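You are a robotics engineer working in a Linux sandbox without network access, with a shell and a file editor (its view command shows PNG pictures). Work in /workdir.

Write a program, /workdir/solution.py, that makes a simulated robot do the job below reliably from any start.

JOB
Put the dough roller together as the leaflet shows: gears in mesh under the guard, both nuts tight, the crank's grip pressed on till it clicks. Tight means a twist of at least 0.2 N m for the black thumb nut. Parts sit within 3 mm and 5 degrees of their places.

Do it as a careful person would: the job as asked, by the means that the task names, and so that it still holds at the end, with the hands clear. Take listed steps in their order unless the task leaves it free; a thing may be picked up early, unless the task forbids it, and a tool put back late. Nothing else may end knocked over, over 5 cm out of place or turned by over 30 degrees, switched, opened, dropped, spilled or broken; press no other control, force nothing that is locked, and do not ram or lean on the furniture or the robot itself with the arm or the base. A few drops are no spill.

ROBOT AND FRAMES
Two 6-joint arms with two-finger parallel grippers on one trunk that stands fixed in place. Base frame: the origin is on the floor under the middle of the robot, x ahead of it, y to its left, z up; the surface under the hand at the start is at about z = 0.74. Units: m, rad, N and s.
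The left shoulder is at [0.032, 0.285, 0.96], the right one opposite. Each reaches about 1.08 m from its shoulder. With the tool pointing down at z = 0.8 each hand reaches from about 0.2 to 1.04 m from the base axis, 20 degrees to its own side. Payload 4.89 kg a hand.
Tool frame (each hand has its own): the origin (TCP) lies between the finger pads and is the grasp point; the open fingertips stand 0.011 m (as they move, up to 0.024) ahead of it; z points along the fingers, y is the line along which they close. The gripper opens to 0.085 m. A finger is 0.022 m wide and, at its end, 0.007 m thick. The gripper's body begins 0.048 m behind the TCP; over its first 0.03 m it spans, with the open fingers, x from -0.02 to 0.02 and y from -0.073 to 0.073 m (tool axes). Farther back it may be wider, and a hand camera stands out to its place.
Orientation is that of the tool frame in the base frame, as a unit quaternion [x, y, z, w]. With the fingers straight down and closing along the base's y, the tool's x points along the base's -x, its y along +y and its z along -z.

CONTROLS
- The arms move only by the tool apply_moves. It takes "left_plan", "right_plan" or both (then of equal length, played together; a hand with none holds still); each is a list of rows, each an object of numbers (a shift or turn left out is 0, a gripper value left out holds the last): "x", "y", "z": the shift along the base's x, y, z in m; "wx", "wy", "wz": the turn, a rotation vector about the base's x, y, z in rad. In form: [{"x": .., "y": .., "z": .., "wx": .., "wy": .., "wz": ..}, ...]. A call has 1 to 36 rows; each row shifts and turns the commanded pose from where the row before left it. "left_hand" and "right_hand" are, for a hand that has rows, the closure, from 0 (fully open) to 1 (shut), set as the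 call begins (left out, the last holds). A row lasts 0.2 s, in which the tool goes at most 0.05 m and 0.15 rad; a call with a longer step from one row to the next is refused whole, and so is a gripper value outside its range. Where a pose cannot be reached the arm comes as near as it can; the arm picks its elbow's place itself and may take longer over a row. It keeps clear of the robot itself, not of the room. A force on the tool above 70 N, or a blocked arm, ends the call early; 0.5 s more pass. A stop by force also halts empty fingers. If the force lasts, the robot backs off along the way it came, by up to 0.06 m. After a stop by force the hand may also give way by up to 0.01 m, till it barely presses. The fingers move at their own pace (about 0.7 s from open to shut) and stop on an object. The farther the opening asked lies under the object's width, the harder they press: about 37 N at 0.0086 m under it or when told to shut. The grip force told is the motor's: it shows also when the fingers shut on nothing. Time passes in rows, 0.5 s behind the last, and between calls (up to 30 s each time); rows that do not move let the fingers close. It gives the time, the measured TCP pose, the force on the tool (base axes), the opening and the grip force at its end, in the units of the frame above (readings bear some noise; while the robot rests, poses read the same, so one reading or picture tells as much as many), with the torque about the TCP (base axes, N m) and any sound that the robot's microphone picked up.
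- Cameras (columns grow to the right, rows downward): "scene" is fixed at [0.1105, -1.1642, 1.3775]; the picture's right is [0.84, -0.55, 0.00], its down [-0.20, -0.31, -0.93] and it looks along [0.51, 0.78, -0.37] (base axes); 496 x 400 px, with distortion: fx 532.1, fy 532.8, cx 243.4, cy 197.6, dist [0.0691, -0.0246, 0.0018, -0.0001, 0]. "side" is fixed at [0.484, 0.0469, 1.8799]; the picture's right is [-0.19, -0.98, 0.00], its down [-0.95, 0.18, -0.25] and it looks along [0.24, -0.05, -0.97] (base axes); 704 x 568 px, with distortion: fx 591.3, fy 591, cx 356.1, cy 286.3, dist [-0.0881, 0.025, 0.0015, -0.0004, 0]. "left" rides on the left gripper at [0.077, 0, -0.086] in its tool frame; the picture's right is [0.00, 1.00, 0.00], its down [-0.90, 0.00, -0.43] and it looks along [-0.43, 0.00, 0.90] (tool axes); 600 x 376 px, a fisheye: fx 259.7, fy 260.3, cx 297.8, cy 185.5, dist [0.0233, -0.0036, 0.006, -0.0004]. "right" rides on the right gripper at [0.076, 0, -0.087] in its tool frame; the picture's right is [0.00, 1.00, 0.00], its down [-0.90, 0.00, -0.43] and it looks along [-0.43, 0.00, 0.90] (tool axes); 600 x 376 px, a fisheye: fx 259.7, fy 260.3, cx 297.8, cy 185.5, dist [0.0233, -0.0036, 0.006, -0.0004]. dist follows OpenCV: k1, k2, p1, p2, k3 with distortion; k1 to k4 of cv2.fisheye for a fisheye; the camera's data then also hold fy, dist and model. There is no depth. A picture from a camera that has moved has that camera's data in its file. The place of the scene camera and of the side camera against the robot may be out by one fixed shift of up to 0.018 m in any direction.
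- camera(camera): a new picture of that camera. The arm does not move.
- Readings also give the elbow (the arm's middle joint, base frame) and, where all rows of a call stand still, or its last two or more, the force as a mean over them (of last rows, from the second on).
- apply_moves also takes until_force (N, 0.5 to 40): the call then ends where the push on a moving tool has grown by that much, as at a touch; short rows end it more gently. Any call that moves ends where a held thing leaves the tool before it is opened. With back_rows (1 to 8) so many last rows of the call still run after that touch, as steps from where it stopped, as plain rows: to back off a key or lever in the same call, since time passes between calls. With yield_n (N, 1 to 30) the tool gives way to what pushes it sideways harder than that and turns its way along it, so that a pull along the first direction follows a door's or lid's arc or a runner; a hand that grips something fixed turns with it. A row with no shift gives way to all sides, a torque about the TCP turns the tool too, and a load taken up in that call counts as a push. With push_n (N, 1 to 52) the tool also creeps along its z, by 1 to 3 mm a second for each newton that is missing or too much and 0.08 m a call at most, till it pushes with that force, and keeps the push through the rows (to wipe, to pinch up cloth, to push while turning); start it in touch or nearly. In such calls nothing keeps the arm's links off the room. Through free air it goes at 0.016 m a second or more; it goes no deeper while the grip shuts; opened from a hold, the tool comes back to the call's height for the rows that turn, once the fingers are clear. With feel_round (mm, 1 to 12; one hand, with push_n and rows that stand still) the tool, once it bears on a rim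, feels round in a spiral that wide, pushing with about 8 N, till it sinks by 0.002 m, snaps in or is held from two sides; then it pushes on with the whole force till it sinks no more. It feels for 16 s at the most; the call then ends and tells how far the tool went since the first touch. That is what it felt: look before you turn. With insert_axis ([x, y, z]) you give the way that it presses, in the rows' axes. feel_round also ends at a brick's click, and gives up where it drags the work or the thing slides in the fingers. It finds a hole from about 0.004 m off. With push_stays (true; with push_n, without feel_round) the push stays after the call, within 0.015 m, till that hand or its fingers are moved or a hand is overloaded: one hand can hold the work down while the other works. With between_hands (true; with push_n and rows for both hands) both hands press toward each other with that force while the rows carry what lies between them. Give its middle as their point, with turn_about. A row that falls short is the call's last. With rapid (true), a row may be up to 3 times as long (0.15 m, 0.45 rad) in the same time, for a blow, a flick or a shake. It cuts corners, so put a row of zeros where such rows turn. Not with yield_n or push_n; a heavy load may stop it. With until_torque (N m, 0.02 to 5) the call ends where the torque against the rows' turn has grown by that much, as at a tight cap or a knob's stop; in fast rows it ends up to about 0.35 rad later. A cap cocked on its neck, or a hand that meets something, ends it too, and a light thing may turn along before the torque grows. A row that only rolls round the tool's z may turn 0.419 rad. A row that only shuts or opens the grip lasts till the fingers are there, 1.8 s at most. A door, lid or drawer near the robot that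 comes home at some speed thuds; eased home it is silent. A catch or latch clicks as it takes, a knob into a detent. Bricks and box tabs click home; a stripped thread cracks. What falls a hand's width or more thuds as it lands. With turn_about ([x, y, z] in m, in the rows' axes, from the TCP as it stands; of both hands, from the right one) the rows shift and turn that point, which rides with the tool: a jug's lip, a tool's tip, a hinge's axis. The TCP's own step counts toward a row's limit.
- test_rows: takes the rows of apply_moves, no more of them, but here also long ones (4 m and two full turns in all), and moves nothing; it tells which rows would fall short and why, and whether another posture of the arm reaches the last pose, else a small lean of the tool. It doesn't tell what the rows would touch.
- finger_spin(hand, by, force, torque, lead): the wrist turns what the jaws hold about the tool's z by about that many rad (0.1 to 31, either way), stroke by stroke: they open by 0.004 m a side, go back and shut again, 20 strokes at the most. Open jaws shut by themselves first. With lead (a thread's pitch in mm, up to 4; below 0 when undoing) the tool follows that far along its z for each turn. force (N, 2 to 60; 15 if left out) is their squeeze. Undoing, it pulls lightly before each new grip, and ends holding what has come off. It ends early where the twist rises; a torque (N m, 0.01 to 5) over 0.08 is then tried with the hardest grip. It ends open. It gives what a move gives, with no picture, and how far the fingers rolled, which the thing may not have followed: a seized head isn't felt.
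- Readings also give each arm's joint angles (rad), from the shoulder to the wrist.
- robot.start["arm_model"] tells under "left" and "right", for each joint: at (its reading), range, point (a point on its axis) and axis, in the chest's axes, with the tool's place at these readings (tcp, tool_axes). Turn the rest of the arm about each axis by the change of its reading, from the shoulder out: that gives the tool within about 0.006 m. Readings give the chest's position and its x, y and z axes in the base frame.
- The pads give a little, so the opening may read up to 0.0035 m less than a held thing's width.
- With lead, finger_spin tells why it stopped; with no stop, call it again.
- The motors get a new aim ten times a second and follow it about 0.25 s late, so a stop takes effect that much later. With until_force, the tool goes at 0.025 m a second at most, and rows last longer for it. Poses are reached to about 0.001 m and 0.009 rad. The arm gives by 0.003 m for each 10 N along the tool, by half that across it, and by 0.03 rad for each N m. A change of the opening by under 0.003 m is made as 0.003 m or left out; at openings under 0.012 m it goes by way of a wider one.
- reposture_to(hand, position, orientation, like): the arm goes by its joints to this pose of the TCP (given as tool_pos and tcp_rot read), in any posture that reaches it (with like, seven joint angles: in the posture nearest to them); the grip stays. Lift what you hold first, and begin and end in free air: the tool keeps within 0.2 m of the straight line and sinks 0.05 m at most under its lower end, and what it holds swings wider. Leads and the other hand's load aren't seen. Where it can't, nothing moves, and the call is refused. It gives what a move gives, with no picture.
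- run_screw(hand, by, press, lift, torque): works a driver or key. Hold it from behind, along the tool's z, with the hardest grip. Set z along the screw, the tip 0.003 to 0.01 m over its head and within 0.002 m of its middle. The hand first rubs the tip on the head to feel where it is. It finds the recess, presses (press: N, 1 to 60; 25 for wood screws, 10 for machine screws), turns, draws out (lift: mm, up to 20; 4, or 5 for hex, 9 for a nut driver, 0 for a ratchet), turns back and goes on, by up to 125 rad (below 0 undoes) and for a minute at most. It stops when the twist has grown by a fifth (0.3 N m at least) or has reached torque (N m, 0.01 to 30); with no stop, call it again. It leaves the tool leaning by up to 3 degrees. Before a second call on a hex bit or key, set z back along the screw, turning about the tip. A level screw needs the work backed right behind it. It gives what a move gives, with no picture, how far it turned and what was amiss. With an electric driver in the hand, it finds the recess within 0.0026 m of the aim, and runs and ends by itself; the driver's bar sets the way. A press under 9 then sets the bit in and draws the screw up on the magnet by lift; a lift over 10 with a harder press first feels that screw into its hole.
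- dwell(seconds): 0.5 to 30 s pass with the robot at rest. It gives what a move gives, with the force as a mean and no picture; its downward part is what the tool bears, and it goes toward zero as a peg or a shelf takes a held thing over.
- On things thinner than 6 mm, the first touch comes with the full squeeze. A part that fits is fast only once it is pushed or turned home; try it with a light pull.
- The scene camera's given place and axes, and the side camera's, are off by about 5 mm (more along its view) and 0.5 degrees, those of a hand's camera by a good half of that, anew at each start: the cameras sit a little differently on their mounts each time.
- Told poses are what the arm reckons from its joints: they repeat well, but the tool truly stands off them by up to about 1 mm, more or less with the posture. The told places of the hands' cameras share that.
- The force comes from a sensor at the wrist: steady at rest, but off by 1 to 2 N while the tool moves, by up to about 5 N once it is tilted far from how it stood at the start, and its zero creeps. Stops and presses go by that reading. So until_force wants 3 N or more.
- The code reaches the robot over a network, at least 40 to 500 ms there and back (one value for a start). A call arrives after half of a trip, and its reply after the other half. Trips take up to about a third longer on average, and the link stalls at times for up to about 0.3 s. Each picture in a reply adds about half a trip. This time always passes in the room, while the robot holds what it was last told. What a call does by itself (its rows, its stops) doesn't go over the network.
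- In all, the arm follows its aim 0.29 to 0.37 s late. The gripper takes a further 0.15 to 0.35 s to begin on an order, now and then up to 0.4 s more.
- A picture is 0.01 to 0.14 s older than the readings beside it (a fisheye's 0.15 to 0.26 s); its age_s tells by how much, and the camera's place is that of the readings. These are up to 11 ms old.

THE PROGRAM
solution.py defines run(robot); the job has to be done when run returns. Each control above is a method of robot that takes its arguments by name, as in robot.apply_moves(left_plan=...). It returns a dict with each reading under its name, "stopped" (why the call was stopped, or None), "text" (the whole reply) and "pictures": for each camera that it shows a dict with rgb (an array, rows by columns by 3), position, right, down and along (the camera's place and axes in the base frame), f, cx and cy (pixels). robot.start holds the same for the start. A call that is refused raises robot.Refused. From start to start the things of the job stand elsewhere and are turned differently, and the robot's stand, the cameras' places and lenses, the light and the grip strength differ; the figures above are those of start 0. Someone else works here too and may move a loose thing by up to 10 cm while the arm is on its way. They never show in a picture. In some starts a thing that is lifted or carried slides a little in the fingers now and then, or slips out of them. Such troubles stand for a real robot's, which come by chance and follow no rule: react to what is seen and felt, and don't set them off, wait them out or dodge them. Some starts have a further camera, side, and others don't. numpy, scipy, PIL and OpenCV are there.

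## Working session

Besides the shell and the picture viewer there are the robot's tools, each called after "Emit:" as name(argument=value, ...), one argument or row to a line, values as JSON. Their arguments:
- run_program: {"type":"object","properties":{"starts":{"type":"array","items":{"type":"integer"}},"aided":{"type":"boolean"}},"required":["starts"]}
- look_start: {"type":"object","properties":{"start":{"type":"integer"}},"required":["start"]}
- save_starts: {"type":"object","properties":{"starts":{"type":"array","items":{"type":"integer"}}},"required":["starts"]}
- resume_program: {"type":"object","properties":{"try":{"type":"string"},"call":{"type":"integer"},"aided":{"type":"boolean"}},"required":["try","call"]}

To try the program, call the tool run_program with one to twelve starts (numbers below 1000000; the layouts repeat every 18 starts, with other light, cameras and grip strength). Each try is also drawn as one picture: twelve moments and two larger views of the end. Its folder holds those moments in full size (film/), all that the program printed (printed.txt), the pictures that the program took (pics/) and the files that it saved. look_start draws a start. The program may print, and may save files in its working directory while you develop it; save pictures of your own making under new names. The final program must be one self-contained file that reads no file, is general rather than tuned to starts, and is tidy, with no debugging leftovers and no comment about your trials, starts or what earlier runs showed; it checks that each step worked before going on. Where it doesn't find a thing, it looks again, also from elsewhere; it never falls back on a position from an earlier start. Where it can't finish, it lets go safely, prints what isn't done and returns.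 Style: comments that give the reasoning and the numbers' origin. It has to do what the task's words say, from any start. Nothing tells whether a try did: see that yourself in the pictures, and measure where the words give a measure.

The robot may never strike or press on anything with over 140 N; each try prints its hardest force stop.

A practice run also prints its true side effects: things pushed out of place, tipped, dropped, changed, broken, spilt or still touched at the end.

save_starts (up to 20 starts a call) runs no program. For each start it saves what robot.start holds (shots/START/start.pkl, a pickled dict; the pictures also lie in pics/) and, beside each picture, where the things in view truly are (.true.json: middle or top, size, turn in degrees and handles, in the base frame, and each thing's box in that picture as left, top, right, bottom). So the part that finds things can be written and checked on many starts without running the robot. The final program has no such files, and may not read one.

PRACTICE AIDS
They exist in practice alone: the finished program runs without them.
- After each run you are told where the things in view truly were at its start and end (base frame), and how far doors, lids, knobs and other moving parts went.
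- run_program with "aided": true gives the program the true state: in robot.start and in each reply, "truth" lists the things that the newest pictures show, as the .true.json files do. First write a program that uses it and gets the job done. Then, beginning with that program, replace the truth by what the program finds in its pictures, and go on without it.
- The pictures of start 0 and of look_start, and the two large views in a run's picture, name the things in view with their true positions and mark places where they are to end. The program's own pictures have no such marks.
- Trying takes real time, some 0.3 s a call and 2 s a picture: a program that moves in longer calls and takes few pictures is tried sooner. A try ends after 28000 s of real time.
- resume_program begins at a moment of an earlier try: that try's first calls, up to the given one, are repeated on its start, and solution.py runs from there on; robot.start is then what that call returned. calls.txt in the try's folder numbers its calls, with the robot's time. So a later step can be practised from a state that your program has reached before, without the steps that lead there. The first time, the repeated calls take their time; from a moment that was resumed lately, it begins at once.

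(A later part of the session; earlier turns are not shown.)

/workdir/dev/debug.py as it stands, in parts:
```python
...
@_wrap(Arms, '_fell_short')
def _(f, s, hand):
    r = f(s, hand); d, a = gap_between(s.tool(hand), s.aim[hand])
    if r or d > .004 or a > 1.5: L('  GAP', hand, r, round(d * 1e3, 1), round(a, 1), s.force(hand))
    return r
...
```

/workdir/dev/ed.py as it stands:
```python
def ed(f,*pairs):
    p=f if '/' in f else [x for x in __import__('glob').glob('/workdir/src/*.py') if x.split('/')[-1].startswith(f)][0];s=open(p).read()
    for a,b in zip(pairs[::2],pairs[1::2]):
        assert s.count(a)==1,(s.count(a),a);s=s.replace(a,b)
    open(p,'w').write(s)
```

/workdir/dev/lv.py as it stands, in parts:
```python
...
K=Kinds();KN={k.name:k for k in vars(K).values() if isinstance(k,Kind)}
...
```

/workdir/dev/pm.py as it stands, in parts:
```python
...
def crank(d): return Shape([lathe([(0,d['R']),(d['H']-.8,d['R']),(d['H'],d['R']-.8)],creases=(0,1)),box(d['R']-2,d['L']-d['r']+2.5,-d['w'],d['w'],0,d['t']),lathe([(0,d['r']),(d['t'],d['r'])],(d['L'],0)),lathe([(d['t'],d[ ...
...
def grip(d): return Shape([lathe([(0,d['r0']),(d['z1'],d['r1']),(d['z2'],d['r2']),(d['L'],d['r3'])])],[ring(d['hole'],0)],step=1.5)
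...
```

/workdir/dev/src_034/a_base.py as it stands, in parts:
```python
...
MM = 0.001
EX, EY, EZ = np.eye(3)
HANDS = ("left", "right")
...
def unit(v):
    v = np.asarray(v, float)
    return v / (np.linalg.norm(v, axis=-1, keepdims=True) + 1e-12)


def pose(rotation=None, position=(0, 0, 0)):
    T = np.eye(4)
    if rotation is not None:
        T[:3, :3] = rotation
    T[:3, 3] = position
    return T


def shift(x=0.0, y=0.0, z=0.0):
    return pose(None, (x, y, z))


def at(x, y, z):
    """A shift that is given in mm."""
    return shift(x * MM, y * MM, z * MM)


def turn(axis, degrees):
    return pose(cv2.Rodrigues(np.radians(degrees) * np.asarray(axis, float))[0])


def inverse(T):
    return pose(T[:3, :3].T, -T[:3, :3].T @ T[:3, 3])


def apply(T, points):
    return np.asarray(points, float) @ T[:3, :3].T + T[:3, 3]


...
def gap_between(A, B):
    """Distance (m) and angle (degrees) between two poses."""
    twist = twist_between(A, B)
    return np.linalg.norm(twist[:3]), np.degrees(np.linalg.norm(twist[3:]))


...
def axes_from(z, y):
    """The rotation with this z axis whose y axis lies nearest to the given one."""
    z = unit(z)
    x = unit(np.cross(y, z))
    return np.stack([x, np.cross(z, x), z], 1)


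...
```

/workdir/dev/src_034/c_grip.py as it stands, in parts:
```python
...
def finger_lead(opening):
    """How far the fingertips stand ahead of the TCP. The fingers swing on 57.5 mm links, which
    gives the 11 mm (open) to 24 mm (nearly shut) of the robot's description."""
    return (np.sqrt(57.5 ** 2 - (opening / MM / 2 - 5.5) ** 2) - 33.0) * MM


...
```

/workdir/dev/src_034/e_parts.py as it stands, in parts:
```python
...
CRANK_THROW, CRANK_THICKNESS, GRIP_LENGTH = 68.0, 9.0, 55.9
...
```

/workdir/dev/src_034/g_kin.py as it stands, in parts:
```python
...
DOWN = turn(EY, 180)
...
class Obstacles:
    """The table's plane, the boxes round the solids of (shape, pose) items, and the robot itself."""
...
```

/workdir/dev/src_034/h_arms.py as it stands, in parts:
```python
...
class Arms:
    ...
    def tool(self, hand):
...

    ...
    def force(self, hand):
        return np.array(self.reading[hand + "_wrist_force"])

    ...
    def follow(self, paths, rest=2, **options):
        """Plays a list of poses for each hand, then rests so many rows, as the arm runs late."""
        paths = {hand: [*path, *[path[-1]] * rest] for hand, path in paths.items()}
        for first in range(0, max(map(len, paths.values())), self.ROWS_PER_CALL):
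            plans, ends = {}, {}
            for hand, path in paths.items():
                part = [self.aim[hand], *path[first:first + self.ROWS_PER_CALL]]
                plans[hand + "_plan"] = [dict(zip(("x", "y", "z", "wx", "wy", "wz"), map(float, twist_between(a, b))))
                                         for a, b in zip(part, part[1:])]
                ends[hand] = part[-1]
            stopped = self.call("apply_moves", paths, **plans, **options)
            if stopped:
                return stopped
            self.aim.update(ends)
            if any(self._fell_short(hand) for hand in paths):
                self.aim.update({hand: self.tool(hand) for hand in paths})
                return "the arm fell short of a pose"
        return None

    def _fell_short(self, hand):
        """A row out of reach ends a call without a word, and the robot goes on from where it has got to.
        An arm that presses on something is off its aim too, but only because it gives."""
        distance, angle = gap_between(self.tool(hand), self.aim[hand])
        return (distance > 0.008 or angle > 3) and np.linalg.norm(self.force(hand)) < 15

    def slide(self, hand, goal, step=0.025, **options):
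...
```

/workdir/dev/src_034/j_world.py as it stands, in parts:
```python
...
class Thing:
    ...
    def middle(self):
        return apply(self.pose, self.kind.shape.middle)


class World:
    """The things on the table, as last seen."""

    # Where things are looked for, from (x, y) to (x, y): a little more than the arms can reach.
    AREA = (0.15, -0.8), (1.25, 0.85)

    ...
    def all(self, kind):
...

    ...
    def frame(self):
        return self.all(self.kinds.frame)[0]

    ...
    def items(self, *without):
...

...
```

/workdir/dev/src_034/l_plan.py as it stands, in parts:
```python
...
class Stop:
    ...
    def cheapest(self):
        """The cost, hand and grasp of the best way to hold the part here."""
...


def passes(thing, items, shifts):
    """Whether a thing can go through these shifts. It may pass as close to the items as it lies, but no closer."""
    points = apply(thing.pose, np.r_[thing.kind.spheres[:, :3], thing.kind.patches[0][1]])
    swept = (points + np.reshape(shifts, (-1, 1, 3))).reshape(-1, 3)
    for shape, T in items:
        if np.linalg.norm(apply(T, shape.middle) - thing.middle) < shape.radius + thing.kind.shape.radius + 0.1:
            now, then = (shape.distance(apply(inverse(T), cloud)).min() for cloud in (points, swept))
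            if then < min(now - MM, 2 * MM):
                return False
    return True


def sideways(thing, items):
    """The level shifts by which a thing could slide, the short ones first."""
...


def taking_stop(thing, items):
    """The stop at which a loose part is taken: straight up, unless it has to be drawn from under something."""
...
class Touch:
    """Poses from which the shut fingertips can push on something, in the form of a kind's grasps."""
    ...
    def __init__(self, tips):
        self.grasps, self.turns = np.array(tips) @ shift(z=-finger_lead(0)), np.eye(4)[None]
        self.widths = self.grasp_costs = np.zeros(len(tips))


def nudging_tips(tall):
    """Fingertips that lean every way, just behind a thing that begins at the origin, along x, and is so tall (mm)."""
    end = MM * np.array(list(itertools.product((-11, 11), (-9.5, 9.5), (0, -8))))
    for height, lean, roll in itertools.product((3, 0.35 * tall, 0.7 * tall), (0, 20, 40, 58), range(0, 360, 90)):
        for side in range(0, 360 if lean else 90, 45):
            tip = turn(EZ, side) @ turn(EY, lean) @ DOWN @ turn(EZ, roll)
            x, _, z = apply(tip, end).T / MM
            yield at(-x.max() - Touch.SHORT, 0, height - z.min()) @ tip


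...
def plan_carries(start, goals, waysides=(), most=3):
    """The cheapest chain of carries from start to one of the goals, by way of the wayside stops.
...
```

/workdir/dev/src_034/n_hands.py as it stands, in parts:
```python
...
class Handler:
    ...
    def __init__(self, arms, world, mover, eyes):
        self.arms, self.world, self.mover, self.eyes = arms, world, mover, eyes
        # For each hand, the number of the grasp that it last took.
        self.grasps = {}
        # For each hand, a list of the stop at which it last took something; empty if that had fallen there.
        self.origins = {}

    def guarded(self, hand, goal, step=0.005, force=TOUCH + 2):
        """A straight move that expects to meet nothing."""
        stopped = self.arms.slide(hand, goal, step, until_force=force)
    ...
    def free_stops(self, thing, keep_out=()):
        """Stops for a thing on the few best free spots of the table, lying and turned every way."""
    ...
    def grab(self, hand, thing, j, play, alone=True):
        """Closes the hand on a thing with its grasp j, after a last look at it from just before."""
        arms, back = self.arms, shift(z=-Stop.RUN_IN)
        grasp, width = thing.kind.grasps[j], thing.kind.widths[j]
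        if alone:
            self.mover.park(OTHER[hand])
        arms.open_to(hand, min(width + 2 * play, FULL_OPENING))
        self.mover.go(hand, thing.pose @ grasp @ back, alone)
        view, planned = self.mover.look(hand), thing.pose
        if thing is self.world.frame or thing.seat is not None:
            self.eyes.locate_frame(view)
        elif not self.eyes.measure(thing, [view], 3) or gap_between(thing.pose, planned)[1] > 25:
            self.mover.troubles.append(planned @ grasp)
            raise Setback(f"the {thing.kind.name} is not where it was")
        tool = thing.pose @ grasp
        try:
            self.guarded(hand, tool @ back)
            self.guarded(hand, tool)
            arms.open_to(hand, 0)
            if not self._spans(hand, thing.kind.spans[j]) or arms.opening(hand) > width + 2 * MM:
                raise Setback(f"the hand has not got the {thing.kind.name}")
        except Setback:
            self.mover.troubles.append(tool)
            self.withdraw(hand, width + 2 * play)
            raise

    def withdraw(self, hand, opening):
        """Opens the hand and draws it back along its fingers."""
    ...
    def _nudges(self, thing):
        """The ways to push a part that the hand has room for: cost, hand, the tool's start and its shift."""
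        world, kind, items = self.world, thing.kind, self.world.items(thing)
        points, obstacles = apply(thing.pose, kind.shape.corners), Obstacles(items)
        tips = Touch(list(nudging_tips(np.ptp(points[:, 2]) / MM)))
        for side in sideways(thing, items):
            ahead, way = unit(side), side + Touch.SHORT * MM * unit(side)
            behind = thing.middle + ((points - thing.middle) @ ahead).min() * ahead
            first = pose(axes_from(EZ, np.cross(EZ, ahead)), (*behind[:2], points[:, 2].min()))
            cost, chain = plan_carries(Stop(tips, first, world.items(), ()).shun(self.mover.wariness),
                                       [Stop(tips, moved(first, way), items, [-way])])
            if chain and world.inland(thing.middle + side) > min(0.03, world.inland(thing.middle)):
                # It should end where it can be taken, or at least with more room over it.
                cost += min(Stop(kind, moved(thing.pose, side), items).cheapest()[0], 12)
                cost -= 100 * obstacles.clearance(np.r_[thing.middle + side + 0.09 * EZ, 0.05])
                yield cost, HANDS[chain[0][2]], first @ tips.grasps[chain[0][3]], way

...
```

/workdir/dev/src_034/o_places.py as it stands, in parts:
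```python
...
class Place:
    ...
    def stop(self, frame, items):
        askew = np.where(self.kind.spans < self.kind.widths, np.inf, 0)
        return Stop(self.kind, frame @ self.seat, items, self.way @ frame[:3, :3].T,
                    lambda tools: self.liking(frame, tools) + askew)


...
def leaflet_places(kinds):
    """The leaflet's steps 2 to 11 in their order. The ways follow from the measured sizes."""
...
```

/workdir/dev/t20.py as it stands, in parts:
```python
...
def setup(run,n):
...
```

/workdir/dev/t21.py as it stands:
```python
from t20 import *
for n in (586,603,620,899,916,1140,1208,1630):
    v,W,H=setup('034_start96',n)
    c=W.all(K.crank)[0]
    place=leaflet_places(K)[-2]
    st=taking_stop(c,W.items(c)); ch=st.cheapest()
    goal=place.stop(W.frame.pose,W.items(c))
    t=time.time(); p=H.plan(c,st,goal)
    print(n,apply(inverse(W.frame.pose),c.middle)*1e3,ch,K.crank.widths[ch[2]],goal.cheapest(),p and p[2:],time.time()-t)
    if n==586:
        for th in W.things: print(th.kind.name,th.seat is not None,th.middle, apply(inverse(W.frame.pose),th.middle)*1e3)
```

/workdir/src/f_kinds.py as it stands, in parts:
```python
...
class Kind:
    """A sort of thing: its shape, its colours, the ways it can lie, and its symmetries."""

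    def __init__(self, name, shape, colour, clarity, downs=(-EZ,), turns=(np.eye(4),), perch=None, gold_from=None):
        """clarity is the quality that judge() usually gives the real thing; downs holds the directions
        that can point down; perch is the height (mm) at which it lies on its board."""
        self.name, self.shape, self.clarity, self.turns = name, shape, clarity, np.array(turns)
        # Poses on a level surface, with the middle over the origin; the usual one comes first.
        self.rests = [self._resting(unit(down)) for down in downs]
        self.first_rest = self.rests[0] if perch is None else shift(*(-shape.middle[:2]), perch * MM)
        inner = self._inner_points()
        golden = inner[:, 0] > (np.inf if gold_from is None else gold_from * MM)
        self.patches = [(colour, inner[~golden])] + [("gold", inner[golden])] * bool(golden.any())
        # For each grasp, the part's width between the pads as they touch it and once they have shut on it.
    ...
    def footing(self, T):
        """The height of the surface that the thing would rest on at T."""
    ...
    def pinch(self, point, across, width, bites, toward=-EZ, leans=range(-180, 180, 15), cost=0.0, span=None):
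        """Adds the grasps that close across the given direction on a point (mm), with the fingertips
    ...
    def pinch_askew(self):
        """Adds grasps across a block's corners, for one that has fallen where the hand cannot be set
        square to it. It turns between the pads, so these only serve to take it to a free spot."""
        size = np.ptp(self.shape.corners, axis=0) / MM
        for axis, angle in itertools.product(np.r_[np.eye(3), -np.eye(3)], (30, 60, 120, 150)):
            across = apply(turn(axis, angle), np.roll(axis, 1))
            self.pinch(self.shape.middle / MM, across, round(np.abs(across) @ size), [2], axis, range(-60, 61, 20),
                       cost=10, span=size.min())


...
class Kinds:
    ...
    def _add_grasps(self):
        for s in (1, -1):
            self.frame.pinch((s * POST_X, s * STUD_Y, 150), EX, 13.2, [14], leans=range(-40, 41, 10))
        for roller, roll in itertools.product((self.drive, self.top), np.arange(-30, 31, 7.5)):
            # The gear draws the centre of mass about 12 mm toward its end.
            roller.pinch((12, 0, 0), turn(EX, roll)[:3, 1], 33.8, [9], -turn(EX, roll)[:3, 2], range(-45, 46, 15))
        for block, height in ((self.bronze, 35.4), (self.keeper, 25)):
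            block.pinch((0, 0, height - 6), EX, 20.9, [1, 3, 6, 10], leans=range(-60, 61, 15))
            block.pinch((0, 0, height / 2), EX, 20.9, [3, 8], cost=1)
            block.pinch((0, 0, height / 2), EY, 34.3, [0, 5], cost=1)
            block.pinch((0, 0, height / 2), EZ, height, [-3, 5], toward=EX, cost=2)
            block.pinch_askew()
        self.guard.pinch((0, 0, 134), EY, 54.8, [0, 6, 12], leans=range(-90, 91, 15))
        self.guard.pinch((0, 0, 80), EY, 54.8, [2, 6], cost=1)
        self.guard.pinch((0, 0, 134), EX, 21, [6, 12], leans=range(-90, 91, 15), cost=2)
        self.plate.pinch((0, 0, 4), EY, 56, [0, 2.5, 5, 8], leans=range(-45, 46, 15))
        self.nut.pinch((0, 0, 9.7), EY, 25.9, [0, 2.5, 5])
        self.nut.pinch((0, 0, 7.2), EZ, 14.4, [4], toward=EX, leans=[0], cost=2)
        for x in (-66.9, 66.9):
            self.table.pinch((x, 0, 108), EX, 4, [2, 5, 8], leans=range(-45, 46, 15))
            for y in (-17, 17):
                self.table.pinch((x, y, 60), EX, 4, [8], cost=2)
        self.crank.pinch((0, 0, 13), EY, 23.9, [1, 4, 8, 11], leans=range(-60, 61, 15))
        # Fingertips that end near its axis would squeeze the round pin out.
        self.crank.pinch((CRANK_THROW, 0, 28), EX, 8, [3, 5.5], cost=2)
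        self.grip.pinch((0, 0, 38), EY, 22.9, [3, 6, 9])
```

```bash
cd /workdir; cat src/m_eyes.py
```

```text
# ---------------------------------------------------------------------------------------------
# Looking
# ---------------------------------------------------------------------------------------------

class Eyes:
    """Finds the things, and measures them from close by."""

    # Each hand's looks over its own half of the table: x, |y|, and the tool's lean and roll.
    SURVEY = ((0.42, 0.42, 0, 0), (0.62, 0.46, 0, -70), (0.78, 0.38, 15, -130),
              (0.78, 0.1, 15, 140), (0.62, 0.12, 0, 60), (0.42, 0.1, 0, 0))
    # At this height the fingers pass well over the leaflet.
    SURVEY_HEIGHT = 1.12
    # Shares of a kind's clarity: above SURE it is the real thing, below DOUBTFUL it is not,
    # and from close by LIKELY is enough.
    SURE, LIKELY, DOUBTFUL = 0.75, 0.6, 0.4

    def __init__(self, arms, world, mover):
        self.arms, self.world, self.mover, self.kinds = arms, world, mover, world.kinds

    def _survey(self, attempt):
        views = []
        for hand, (x, y, lean, roll) in itertools.product(HANDS, self.SURVEY):
            tool = shift(x, -y, self.SURVEY_HEIGHT) @ turn(EY, -lean) @ turn(EZ, -roll - 70 * attempt) @ DOWN
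            with contextlib.suppress(Setback):
                self.mover.go(hand, MIRROR[hand] @ tool @ MIRROR[hand])
                views.append(self.mover.look(hand))
        return views

    def _beside_frame(self, attempt):
        """Steep views of the table on both sides of the frame, each time from somewhat elsewhere."""
        views = []
        for side, (x, y) in itertools.product((1, -1), ((-0.12, 0.18), (-0.1, 0.42), (0.14, 0.42), (0.14, 0.18))):
            target = self.world.frame.pose[:3, 3] + (x, side * (y + 0.08 * (attempt % 2)), 0)
            with contextlib.suppress(Setback):
                views.append(self.mover.look_at(target, 0.38, (70 - 10 * attempt, 85), unlike=views[-1:],
                                                through=self.world.things))
        return views

    def views_of(self, thing, count, distance, elevations, hands=HANDS, unlike=()):
        """Views of a thing by one hand, each from another side."""
        views = []
        through = [thing] + self.world.fitted * (thing is self.world.frame)
        for _ in range(count):
            views.append(self.mover.look_at(thing.middle, distance, elevations, hands, [*unlike, *views], through))
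            hands = (views[0].name,)
        return views

    def get_bearings(self):
        """Finds frame and leaflet, and calibrates the cameras on the frame. Returns the views."""
        world, unseen = self.world, self.world.unseen
        for attempt in range(3):
            world.things, world.unseen = [], unseen
            self.arms.mounts.update({hand: np.eye(4) for hand in HANDS})
            views = self._survey(attempt)
            for kind in (self.kinds.frame, self.kinds.leaflet):
                found = world.search(kind, Overhead(views, FLOOR, *world.AREA), [kind.first_rest], 4)
                world.things += [thing for thing in found[:1] if thing.quality > self.DOUBTFUL * kind.clarity]
            # A leaflet that three surveys do not show is not in the arms' way.
            if world.all(self.kinds.frame) and (world.all(self.kinds.leaflet) or attempt == 2):
                frame, world.unseen = world.frame, []
                close = [view for hand in HANDS[::-1] for view in self.views_of(frame, 6, 0.33, (40, 60, 80), (hand,))]
                frame.pose = calibrate(frame.kind.shape, frame.pose, close, world.items(frame), self.arms.mounts)
                qualities = [judge(frame.kind, frame.pose, [view], world.items(frame))[0] for view in close]
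                if np.percentile(qualities, 20) > self.LIKELY * frame.kind.clarity:
                    return views + close
        raise Setback("the frame is nowhere to be seen")

    def take_stock(self, views):
        """Finds all loose parts, and the boards that some of them lie on."""
        world, kinds = self.world, self.kinds
        for attempt in range(4):
            views = views[-24:] + (self._survey(attempt) if attempt == 2 else []) + self._beside_frame(attempt)
            overhead = Overhead(views, FLOOR, *world.AREA)
            for kind, count in kinds.stock:
                # Only the tall guard topples by itself; for the others that is a late resort.
                rests = [kind.first_rest] + (kind.rests if kind is kinds.guard or attempt > 1 else [])
                tries = count + 6 + 25 * attempt
                for thing in world.search(kind, overhead, rests, tries) if len(world.all(kind)) < count else ():
                    if len(world.all(kind)) < count and thing.quality > self.DOUBTFUL * kind.clarity:
                        world.things.append(thing)
                        if thing.quality < self.SURE * kind.clarity and not self._confirm(thing, rests):
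                            world.things.remove(thing)
            missing = [kind.name for kind, count in kinds.stock if len(world.all(kind)) < count]
            if not missing:
                self._tell_rollers(views)
                self._find_boards(overhead)
                world.mark_bounds()
                return
        raise Setback("not found: " + ", ".join(missing))

    def _tell_rollers(self, views):
        """The drive roller is the one that shows more of a hexagon beyond its shaft."""
        def lead(thing):
            others = self.world.items(thing)
            best = best_views(thing.kind, thing.pose, views, others, 8)
            drive, top = (judge(kind, thing.pose, best, others)[1] for kind in (self.kinds.drive, self.kinds.top))
            return drive - top
        max(self.world.all(self.kinds.top), key=lead).kind = self.kinds.drive

    def _find_boards(self, overhead):
        """The boards are mostly hidden, so the parts on them hint at where they are."""
        world, kinds = self.world, self.kinds
        drive, top, plate = (grounded(world.all(kind)[0].pose) for kind in (kinds.drive, kinds.top, kinds.plate))
        hints = {kinds.rack: [T @ shift(y=y) for T in (drive, top) for y in (-0.036, 0.036)],
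                 kinds.board: [plate @ S @ shift(0.045) for S in kinds.plate.turns]}
        for kind, poses in hints.items():
            world.things += world.search(kind, overhead, [kind.first_rest], 2, hints=map(grounded, poses))[:1]

    def _close_views(self, thing):
        return self.views_of(thing, 2, 0.25 + 0.6 * thing.kind.shape.radius, (50, 70))

    def _confirm(self, thing, rests):
        try:
            return self.measure(thing, self._close_views(thing), 8, rests)
        except Setback:
            return False

    def measure(self, thing, views, off, rests=None):
        """Fits a thing that lies on the table, within off (mm); tells whether the views bear it out."""
        kind, T, rests = thing.kind, thing.pose, rests or [thing.kind.first_rest, *thing.kind.rests]
        if thing is self.world.frame:
            T, rests = grounded(T), ()
        # Earlier views count for no more than one good new one, in case they were misread.
        T, quality, lead = refine(kind, T, views, self.world.items(thing), off, rests,
                                  4 if thing.fallen else 0.15, min(thing.lead, 30))
        if quality > self.LIKELY * kind.clarity:
            self.world.move(thing, T)
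            thing.lead = lead
        return quality > self.LIKELY * kind.clarity

    def _gone(self, thing, views):
        """Whether a thing is missing from its place, as far as the views show that place well."""
        kind, others = thing.kind, self.world.items(thing)
        points = apply(thing.pose, some(kind.patches[0][1], 20))
        views = [view for view in views if view.worth > 0.7 and view.pixels_per_metre(thing.middle) > 600
                 and view.free(points, others).mean() > 0.7]
        return bool(views) and refine(kind, thing.pose, views, others, 3)[1] < self.DOUBTFUL * kind.clarity

    def inspect(self, thing):
        """Measures a thing from close by, and finds whatever has been moved in its neighbourhood."""
        views = [] if thing.fallen else self._close_views(thing)
        if thing.fallen or not self.measure(thing, views, 8):
            views = self.find_again(thing)
        if thing.kind in (self.kinds.drive, self.kinds.top):
            rolls = np.arange(0, 360 / len(thing.kind.turns), 7.5)
            thing.pose = fit_roll(thing.kind, thing.pose, views, self.world.items(thing), rolls)
        for other in [self.world.frame, *self.world.loose]:
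            if other is not thing and self._gone(other, views):
                with contextlib.suppress(Setback):
                    self.find_again(other)

    def find_again(self, thing):
        """Looks for a thing round its last place, then everywhere. Returns close views of it."""
        world, kind, last = self.world, thing.kind, thing.pose
        without, views, thing.lead = [thing] + world.fitted * (thing is world.frame), [], 0

        def search(views, reach):
            area = (thing.middle[:2] - reach, thing.middle[:2] + reach) if reach else world.AREA
            found = world.search(kind, Overhead(views, FLOOR, *area), [kind.first_rest, *kind.rests], 8, without,
                                 [thing.pose], thing.fallen)
            return [other.pose for other in found if other.quality > self.DOUBTFUL * kind.clarity]

        for attempt in range(4):
            if attempt < 2:
                with contextlib.suppress(Setback):
                    views += self.views_of(thing, 3, 0.36, (60, 75, 88), unlike=views)
            else:
                views = self._survey(attempt) + self._beside_frame(attempt - 2)
            # If the first search was in vain, the part may have been knocked askew.
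            thing.fallen |= attempt > 0 and thing is not world.frame
            for T in search(views, 0.3 * (attempt < 2))[:3]:
                world.move(thing, T)
                with contextlib.suppress(Setback):
                    close = self._close_views(thing)
                    if thing.fallen:
                        # Only from close by does it show which of its sides a small part has come to lie on.
                        thing.pose = (search(close + views, kind.shape.radius + 0.05) + [T])[0]
                    if self.measure(thing, close, 8):
                        return close
                world.move(thing, last)
        raise Missing(f"the {kind.name} is nowhere to be seen")

    def hexagon_roll(self):
        """How far (degrees) the drive roller is turned from having a flat of its hexagon on top."""
        world, shape, views = self.world, Shape(hexagon(), step=1), []
        drive, rolls, supports = world.all(self.kinds.drive)[0], np.arange(-30, 30, 1.5), 0
        for distance in (0.19, 0.21, 0.23):
            target = apply(world.frame.pose @ DRIVE_SEAT, shape.middle + (-0.008, 0, 0))
            views.append(self.mover.look_at(target, distance, (30, 45, 60), unlike=views, through=[drive]))
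            # Each view has its own small error of place, so only the turns are pooled.
            self.locate_frame(views[-1])
            others, seat = world.items(drive), world.frame.pose @ DRIVE_SEAT
            poses = [fit(shape, seat @ turn(EX, roll), views[-1:], others, (1.5, 1, 1, 0.01, 0.3, 0.3),
                         (2, 1.5, 1, 0.7), seat[:3, :3]) for roll in rolls]
            supports += np.array([edge_support(shape, T, views[-1], others)[0].sum() for T in poses])
        return rolls[ndimage.gaussian_filter1d(supports, 2, mode="wrap").argmax()]

    def locate_frame(self, view):
        """Corrects the frame's pose to what this camera sees from this posture."""
        frame = self.world.frame
        others = self.world.items(frame)
        samples = len(view.visible_edges(frame.kind.shape, frame.pose, others)[0])
        # Its height and level give by as much as the arm's told pose may be off.
        give = 1.5, 1.5, 0.7, 0.07, 0.07, 0.3
        T = fit(frame.kind.shape, grounded(frame.pose), [view], others, give, (3, 2, 1, 0.7))
        matches = judge(frame.kind, T, [view], others)[0] > self.DOUBTFUL * frame.kind.clarity
        # Of some 1000 edge samples, a few do for a correction; it takes more to show that it has gone.
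        if samples > 200 and not matches:
            raise Setback("the frame is not where it was")
        if samples > 60 and matches:
            self.world.move(frame, T)

    def _fit_held(self, hand, views):
        """The held part's quality and pose in the views, and whether it may have slid in the fingers."""
        (thing, in_hand), tool = self.mover.loads[hand], views[0].tool
        kind, others = thing.kind, self.world.items(thing) + [self.mover.gripper(hand)]
        pads = shift(z=finger_lead(views[0].opening) - 0.01)
        pivot = (inverse(in_hand) @ pads)[:3, 3]

        def fitted(start, give, reaches):
            T = fit(kind.shape, tool @ start, views, others, give, reaches, tool[:3, :3], pivot)
            score = sum(credit(kind, T, view, others) for view in views)
            return score, judge(kind, T, views, others)[0] / kind.clarity, T

        # Between the pads it can shift and swing, but hardly go across them. Only two views fix all of that.
        give = (2, 0.5, 0.7, 1, 2, 1) if len(views) == 1 else (3, 1, 3, 1.5, 5, 1.5)
        score, quality, T = fitted(in_hand, give, (3, 2, 1, 0.7))
        slides = [pads @ at(x, 0, z) @ turn(EY, swing) @ inverse(pads)
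                  for x, z, swing in itertools.product((-6, 0, 6), (0, 5, 10), (-10, 0, 10))]
        rivals, around = [], tool @ in_hand
        # A long slide is followed from one best find to the next.
        for _ in range(3):
            rivals += [fitted(slide @ inverse(tool) @ around, (3, 0.5, 3, 1, 6, 1), (4, 3, 2, 1, 0.7))
                       for slide in slides]
            last, (best, _, around) = around, max(rivals, key=lambda rival: rival[0])
            if best < score + 10 or kind.misfit(last, around)[0] < 5 * MM:
                break
        _b = max(rivals, key=lambda rival: rival[0])  #DBG
        # With more freedom a fit is always a little better; a slide has to be clearly so by both measures.
        better = [rival for rival in rivals if rival[1] > quality + 0.08]
        plain = [rival for rival in better if rival[0] > score + 10 + 0.05 * abs(score)]
        _b = max(plain or better or [_b], key=lambda rival: rival[0]); L('  HELD', len(views), round(score), round(_b[0]), 'SLID' * bool(plain) or 'doubt' * bool(better), np.r_[1e3, 1e3, 1e3, 57.3, 57.3, 57.3] * (twist_between(T @ shift(*kind.shape.middle), _b[2] @ shift(*kind.shape.middle)) @ np.kron(np.eye(2), tool[:3, :3])), round(quality, 2), round(_b[1], 2))  #DBG
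        _, quality, T = max(plain, key=lambda rival: rival[0], default=(score, quality, T))
        return quality, T, bool(better)

    def _side_view(self, hand, view, bound_for):
        """The other hand's picture of what this one holds. Its camera is aligned on the frame as the
        first view shows that, so that the errors of both arms drop out."""
        frame, thing = self.world.frame, self.mover.loads[hand][0]
        points = apply(thing.pose, thing.kind.spheres[:, :3])
        postures = joints_for(hand, np.array([view.tool, bound_for]))
        side = self.mover.look_at(points, 0.2, (20, 35, 50), (OTHER[hand],), [view] * 3, [thing], postures)
        if unit(side.camera[:3, 3] - thing.middle) @ unit(view.camera[:3, 3] - thing.middle) > 0.85:
            raise Setback("the side view is too like the first")
        others = self.world.items(frame) + [self.mover.gripper(hand)]
        T = fit(frame.kind.shape, frame.pose, [side], others, (2, 2, 2, 0.15, 0.15, 0.3), (4, 3, 2, 1, 0.7))
        if judge(frame.kind, T, [side], others)[0] < self.DOUBTFUL * frame.kind.clarity:
            raise Setback("the side view does not show the frame")
        L('  side', side.n, (side.camera[:3, 3] - thing.middle) @ frame.pose[:3, :3] * 1e3, np.r_[1e3, 1e3, 1e3, 57.3, 57.3, 57.3] * twist_between(frame.pose, T))  #DBG
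        side.slack = inverse(side.camera) @ frame.pose @ inverse(T) @ side.camera
        return side

    def locate_held(self, hand, view, bound_for=None, twice=False):
        """Corrects the pose of the held part in the hand: it may have slid or swung between the pads.

        The hand's own camera cannot tell much about shifts along its line of sight. So if asked, or in
        doubt, the other hand looks too, clear of the tool's way to the pose that it is bound_for."""
        thing, _ = self.mover.loads[hand]
        quality, T, slid = self._fit_held(hand, [view])
        if bound_for is not None and (twice or slid or quality < self.LIKELY):
            with contextlib.suppress(Setback):
                quality, T, _ = self._fit_held(hand, [view, self._side_view(hand, view, bound_for)])
        if quality < self.DOUBTFUL:
            raise Setback(f"the {thing.kind.name} does not sit in the hand as it should")
        thing.pose = T
        self.mover.loads[hand] = thing, inverse(view.tool) @ T

    def crank_roll(self, crank, view):
        """How far (degrees) the crank, which sits on its hexagon, is turned from hanging straight down."""
        frame, others = self.world.frame.pose, self.world.items(crank)
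        known = roll_of(inverse(frame) @ crank.pose)
        rivals = [fit(crank.kind.shape, frame @ crank_seat(known + by), [view], others, (0.5, 0.3, 0.3, 4, 0.2, 0.2),
                      (3, 2, 1, 0.7), frame[:3, :3], (0, 0, 0)) for by in range(-9, 10, 3)]
        rolls = np.array([roll_of(inverse(frame) @ T) for T in rivals])
        qualities, weights = np.array([judge(crank.kind, T, [view], others) for T in rivals]).T
        L('  crank', round(known, 1), rolls, weights, qualities.max() / crank.kind.clarity)  #DBG
        # A view that hardly shows the crank's arm changes nothing.
        best = (weights - 0.5 * np.abs(rolls - known)).argmax()
        return rolls[best] if qualities[best] > self.LIKELY * crank.kind.clarity and weights[best] > 10 else known

    def refutes(self, view, thing):
        """Whether many edges that the view ought to show of a thing are missing, even some millimetres off."""
        shape, others = thing.kind.shape, self.world.items(thing)
        T = fit(shape, thing.pose, [view], others, (2, 2, 2, 1, 1, 1), (4, 3, 2, 1))
        return (edge_support(shape, T, view, others)[0] - 0.4).sum() < -30

    def view_of_fitted(self, thing, unlike):
        """A close view of the uppermost piece of a fitted part, from another side than the views in unlike."""
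        corners = apply(thing.pose, thing.kind.shape.corners)
        target = np.r_[thing.middle[:2], corners[:, 2].max()]
        # Low views show a part's height best, but the hand cannot come down to those near the table.
        elevations = (25, 40) if target[2] > FLOOR + 0.1 else (40, 55, 75)
        return self.mover.look_at(target, 0.24, elevations, unlike=unlike, through=[thing])

    def locate_fitted(self, thing, view, seats):
        """Fits a part on the frame, starting from each of the seats; notes the best pose and returns its quality."""
        frame, others = self.world.frame.pose, self.world.items(thing)
        rivals = [frame @ seat for seat in seats]
        # The second fit lets a rival get all the way from a seat that is some millimetres off.
        for reaches in ((3, 2, 1), (1.5, 1, 0.7)):
            rivals = [fit(thing.kind.shape, T, [view], others, (1, 1, 1, 3, 1, 1), reaches, frame[:3, :3])
                      for T in rivals]
        qualities, weights = np.array([judge(thing.kind, T, [view], others) for T in rivals]).T
        # The first seat is the expected one: another has to be clearly better, the more so if it is turned.
        turns = np.array([gap_between(seat, seats[0])[1] for seat in seats])
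        best = (weights - 3 * (np.arange(len(seats)) > 0) - turns).argmax()
        self.world.move(thing, rivals[best])
        # A pose that is nearly hidden may match well by chance.
        return qualities[best] * ramp(weights[best], 0, 12)
```

```bash
cd /workdir/dev; cat > _e.py <<'E'
from ed import ed
ed('h_','''            if any(self._fell_short(hand) for hand in paths):
                self.aim.update({hand: self.tool(hand) for hand in paths})
                return "the arm fell short of a pose"
        return None

    def _fell_short(self, hand):
        """A row out of reach ends a call without a word, and the robot goes on from where it has got to.
        An arm that presses on something is off its aim too, but only because it gives."""
        distance, angle = gap_between(self.tool(hand), self.aim[hand])
        return (distance > 0.008 or angle > 3) and np.linalg.norm(self.force(hand)) < 15
''','''            if any(self._fell_short(hand, 0.008) for hand in paths):
                self.aim.update({hand: self.tool(hand) for hand in paths})
                return "the arm fell short of a pose"
        # Rows are relative, so a smaller miss would stay for all later moves.
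        self.aim.update({hand: self.tool(hand) for hand in paths if self._fell_short(hand, 0.003)})
        return None

    def _fell_short(self, hand, by):
        """A row out of reach ends a call without a word, and the robot goes on from where it has got to.
        An arm that presses on something is off its aim too, but only because it gives: at 2 N to the mm or more."""
        distance, angle = gap_between(self.tool(hand), self.aim[hand])
        return (distance > by or angle > 3) and np.linalg.norm(self.force(hand)) < 2 * by / MM
''')
ed('f_','''    """A sort of thing: its shape, its colours, the ways it can lie, and its symmetries."""
''','''    """A sort of thing: its shape, its colours, the ways it can lie, and its symmetries."""

    # The cost of a grasp that only serves to take a fallen part to a free spot.
    MAKESHIFT = 10
''','''        square to it. It turns between the pads, so these only serve to take it to a free spot."""''',
'''        square to it. It turns between the pads, so these are makeshifts."""''',
'cost=10, span=size.min())','cost=self.MAKESHIFT, span=size.min())',
'''        self.grip.pinch((0, 0, 38)''','''        # On its side, with no room round the pin, it can still be taken by the flats of its arm.
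        self.crank.pinch((35, 0, CRANK_THICKNESS / 2), EZ, CRANK_THICKNESS, [3, 6], EY, cost=Kind.MAKESHIFT)
        self.grip.pinch((0, 0, 38)''')
ed('o_','''        askew = np.where(self.kind.spans < self.kind.widths, np.inf, 0)''','''        unfit = np.where(self.kind.grasp_costs >= Kind.MAKESHIFT, np.inf, 0)''','+ askew)','+ unfit)')
ed('l_','''def nudging_tips(tall):
    """Fingertips that lean every way, just behind a thing that begins at the origin, along x, and is so tall (mm)."""
    end = MM * np.array(list(itertools.product((-11, 11), (-9.5, 9.5), (0, -8))))
    for height, lean, roll in itertools.product((3, 0.35 * tall, 0.7 * tall), (0, 20, 40, 58), range(0, 360, 90)):
        for side in range(0, 360 if lean else 90, 45):
            tip = turn(EZ, side) @ turn(EY, lean) @ DOWN @ turn(EZ, roll)
            x, _, z = apply(tip, end).T / MM
            yield at(-x.max() - Touch.SHORT, 0, height - z.min()) @ tip
''','''def first_touch(tip, points, grow=0.0):
    """How far the shut pads, which end at this pose and are grown by so much, go along x to meet one of the points."""
    half = np.array([11, 9.5, 18]) * MM + grow
    local = apply(inverse(tip @ at(0, 0, -18)), points)
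    runs = (local[..., None] + np.outer(half, (1, -1))) / (tip[0, :3, None] + 1e-9)
    enter, leave = runs.min(2).max(1), runs.max(2).min(1)
    return enter[enter < leave].min(initial=np.inf)


def nudging_tips(points):
    """Fingertips that lean every way, just short of meeting these points of a thing as they go along x.
    The thing stands on the plane z = 0, with its middle over the origin."""
    end, tall = MM * np.array(list(itertools.product((-11, 11), (-9.5, 9.5), [0]))), points[:, 2].max()
    for height, lean, roll in itertools.product((3 * MM, 0.35 * tall, 0.7 * tall), (0, 20, 40, 58), range(0, 360, 90)):
        for side in range(0, 360 if lean else 90, 45):
            tip = turn(EZ, side) @ turn(EY, lean) @ DOWN @ turn(EZ, roll)
            tip = shift(z=height - apply(tip, end)[:, 2].min()) @ tip
            run = first_touch(tip, points)
            # Pads that would only graze it, or meet it only far on, would not push it.
            if first_touch(tip, points, -3 * MM) < run + 0.01:
                yield shift(run - Touch.SHORT * MM) @ tip
''','''    points = apply(thing.pose, np.r_[thing.kind.spheres[:, :3], thing.kind.patches[0][1]])
    swept =''','''    points = thing.points
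    swept =''','''np.array(tips) @ shift(z=-finger_lead(0))''','''np.reshape(tips, (-1, 4, 4)) @ shift(z=-finger_lead(0))''')
ed('j_','''        return apply(self.pose, self.kind.shape.middle)

''','''        return apply(self.pose, self.kind.shape.middle)

    @property
    def points(self):
        """Some points on its surface and inside it."""
        return apply(self.pose, np.r_[self.kind.spheres[:, :3], self.kind.patches[0][1]])

''')
ed('n_','''        self.origins = {}
''','''        self.origins = {}
        # For each push on a part so far, where its middle was and the way that it was pushed.
        self.pushes = []
''','''        points, obstacles = apply(thing.pose, kind.shape.corners), Obstacles(items)
        tips = Touch(list(nudging_tips(np.ptp(points[:, 2]) / MM)))
        for side in sideways(thing, items):
            ahead, way = unit(side), side + Touch.SHORT * MM * unit(side)
            behind = thing.middle + ((points - thing.middle) @ ahead).min() * ahead
            first = pose(axes_from(EZ, np.cross(EZ, ahead)), (*behind[:2], points[:, 2].min()))
            cost, chain''','''        obstacles = Obstacles(items)
        for side in sideways(thing, items):
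            ahead, way = unit(side), side + Touch.SHORT * MM * unit(side)
            first = pose(axes_from(EZ, np.cross(EZ, ahead)), (*thing.middle[:2], kind.footing(thing.pose)))
            tips = Touch(list(nudging_tips(apply(inverse(first), thing.points))))
            if not len(tips.grasps):
                continue
            cost, chain''','''                yield cost, HANDS''','''                # A push that has left it where it was is not worth much again.
                cost += 6 * sum(np.linalg.norm(middle - thing.middle) < 0.015 and pushed @ ahead > 0.7
                                for middle, pushed in self.pushes)
                yield cost, HANDS''','''        self.mover.troubles.append(tool)
        try:
            self.guarded(hand, tool)
''','''        self.mover.troubles.append(tool)
        self.pushes.append((thing.middle, unit(way)))
        try:
            self.guarded(hand, tool)
''')
ed('./debug.py',"""def _(f, s, hand):
    r = f(s, hand); d, a""","""def _(f, s, hand, by):
    r = f(s, hand, by); d, a""","if r or d > .004 or a > 1.5:","if r or (by > .005 and (d > .004 or a > 1.5)):")
E
python3 _e.py; grep -n "CRANK_THICKNESS" ../src/e_parts.py; python3 t20.py; python3 t21.py | grep -v "False\|True"
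```

```text
15:CRANK_THROW, CRANK_THICKNESS, GRIP_LENGTH = 68.0, 9.0, 55.9
crank in frame [[   0.36    0.04   -0.93 -143.25]
 [  -0.93   -0.04   -0.36   85.46]
 [  -0.05    1.      0.02   10.88]] [ 0.64 -0.08  0.75]
1.9789745807647705
0.1 right [-33.17  43.87  -0.01] tip [-111.2    -3.54   11.05] lean 20 hit 9 deepest -5.2
2.3 right [-6.79 54.58 -0.01] tip [-143.04   -9.3    10.53] lean 20 hit 6 deepest -3.8
3.1 left [-18.09  23.93  -0.01] tip [-111.2    -3.54   11.05] lean 20 hit 15 deepest -5.2
3.2 left [11.68 27.63  0.  ] tip [-151.42   45.07   11.04] lean 20 hit 9 deepest -6.4
3.4 right [-3.7  29.77 -0.  ] tip [-143.04   -9.3    10.53] lean 20 hit 11 deepest -3.8
4.6 right [-11.68 -27.63  -0.  ] tip [-130.7    94.1    19.16] lean 20 hit 10 deepest -5.8
5.1 left [  3.7  -29.77   0.  ] tip [-158.06  111.42    7.27] lean 0 hit 12 deepest -12.4
5.9 left [  6.79 -54.58   0.01] tip [-158.06  111.42    7.27] lean 0 hit 7 deepest -12.4
6.3 left [ 18.09 -23.93   0.01] tip [-185.88   95.24   10.51] lean 20 hit 17 deepest -5.7
12.2 right [-21.41 -50.66  -0.  ] tip [-130.7    94.1    19.16] lean 20 hit 6 deepest -5.8
(np.float32(3.5943656), np.int64(0), np.int64(85))
20
586 [-150.1    48.72    9.28] (np.float32(2.9440212), np.int64(0), np.int64(85)) 0.008 (np.float32(1.1451687), np.int64(1), np.int64(6)) (np.int64(1), np.int64(89)) 0.27643847465515137
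603 [-150.17   48.01    9.77] (np.float32(3.5943656), np.int64(0), np.int64(85)) 0.008 (np.float32(1.1451687), np.int64(1), np.int64(6)) None 0.158247709274292
620 [-149.06   49.12    6.58] (np.float32(11.537377), np.int64(0), np.int64(144)) 0.009000000000000001 (np.float32(1.1451687), np.int64(1), np.int64(6)) None 0.1587224006652832
899 [-135.43   19.84    8.94] (np.float32(11.989928), np.int64(0), np.int64(149)) 0.009000000000000001 (np.float32(1.14548), np.int64(1), np.int64(6)) None 0.16045284271240234
916 [-135.46   18.87    9.92] (np.float32(12.351789), np.int64(1), np.int64(149)) 0.009000000000000001 (np.float32(1.14548), np.int64(1), np.int64(6)) None 0.15289068222045898
1140 [-133.96   82.76    8.86] (np.float32(11.6224375), np.int64(0), np.int64(145)) 0.009000000000000001 (np.float32(1.1453342), np.int64(1), np.int64(6)) None 0.16013121604919434
1208 [-153.82   80.47    9.3 ] (np.float32(2.6397846), np.int64(0), np.int64(81)) 0.008 (np.float32(1.1453342), np.int64(1), np.int64(6)) None 0.15487170219421387
1630 [-153.64   81.25   10.02] (np.float32(2.883962), np.int64(0), np.int64(85)) 0.008 (np.float32(1.1451225), np.int64(1), np.int64(6)) (np.int64(1), np.int64(89)) 0.2639927864074707
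```

```bash
cd /workdir/dev; cat > t22.py <<'E'
from t20 import *
for n in (603,899):
    v,W,H=setup('034_start96',n)
    c=W.all(K.crank)[0]
    place=leaflet_places(K)[-2]
    st=taking_stop(c,W.items(c)); ch=st.cheapest()
    goal=place.stop(W.frame.pose,W.items(c))
    fs=H.free_stops(c); print(len(fs), {tuple(np.round(apply(s.pose,K.crank.shape.middle)[:2],2)) for s in fs})
    print('rest z axes',[r[2,:3] for r in K.crank.rests], c.pose[2,:3])
    for most in (2,3,4,5):
        cost,chain=plan_carries(st,[goal],fs,most)
        print(n,most,cost,[(h,j,K.crank.widths[j],b.pose[2,:3]) for a,b,h,j in chain])
    pin=np.where(K.crank.widths==.008)[0]
    print([(j,K.crank.grasps[j][:3,2].round(2)) for j in pin if j%2==0][:40:2])
E
python3 t22.py
```

```text
144 {(np.float64(0.83), np.float64(-0.32)), (np.float64(0.55), np.float64(-0.12)), (np.float64(0.85), np.float64(-0.2)), (np.float64(0.57), np.float64(0.3))}
rest z axes [array([0., 0., 1.]), array([-0.04, -1.  ,  0.  ]), array([-0.04,  1.  ,  0.  ])] [-0.05  1.    0.02]
603 2 inf []
603 3 inf []
603 4 inf []
603 5 inf []
[(np.int64(72), array([ 0.  , -0.87,  0.5 ])), (np.int64(76), array([ 0.  , -0.97,  0.26])), (np.int64(80), array([ 0., -1., -0.])), (np.int64(84), array([ 0.  , -0.97, -0.26])), (np.int64(88), array([ 0.  , -0.87, -0.5 ])), (np.int64(92), array([ 0.  , -0.71, -0.71])), (np.int64(96), array([ 0.  , -0.5 , -0.87])), (np.int64(100), array([ 0.  , -0.26, -0.97])), (np.int64(104), array([ 0.,  0., -1.])), (np.int64(108), array([ 0.  ,  0.26, -0.97])), (np.int64(112), array([ 0.  ,  0.5 , -0.87])), (np.int64(116), array([ 0.  ,  0.71, -0.71])), (np.int64(120), array([ 0.  ,  0.87, -0.5 ])), (np.int64(124), array([ 0.  ,  0.97, -0.26])), (np.int64(128), array([ 0.,  1., -0.])), (np.int64(132), array([0.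  , 0.97, 0.26])), (np.int64(136), array([0.  , 0.87, 0.5 ]))]
144 {(np.float64(0.83), np.float64(-0.32)), (np.float64(0.55), np.float64(-0.12)), (np.float64(0.85), np.float64(-0.2)), (np.float64(0.57), np.float64(0.3))}
rest z axes [array([0., 0., 1.]), array([-0.04, -1.  ,  0.  ]), array([-0.04,  1.  ,  0.  ])] [-0.12  0.99 -0.05]
899 2 inf []
899 3 inf []
899 4 inf []
899 5 inf []
[(np.int64(72), array([ 0.  , -0.87,  0.5 ])), (np.int64(76), array([ 0.  , -0.97,  0.26])), (np.int64(80), array([ 0., -1., -0.])), (np.int64(84), array([ 0.  , -0.97, -0.26])), (np.int64(88), array([ 0.  , -0.87, -0.5 ])), (np.int64(92), array([ 0.  , -0.71, -0.71])), (np.int64(96), array([ 0.  , -0.5 , -0.87])), (np.int64(100), array([ 0.  , -0.26, -0.97])), (np.int64(104), array([ 0.,  0., -1.])), (np.int64(108), array([ 0.  ,  0.26, -0.97])), (np.int64(112), array([ 0.  ,  0.5 , -0.87])), (np.int64(116), array([ 0.  ,  0.71, -0.71])), (np.int64(120), array([ 0.  ,  0.87, -0.5 ])), (np.int64(124), array([ 0.  ,  0.97, -0.26])), (np.int64(128), array([ 0.,  1., -0.])), (np.int64(132), array([0.  , 0.97, 0.26])), (np.int64(136), array([0.  , 0.87, 0.5 ]))]
```

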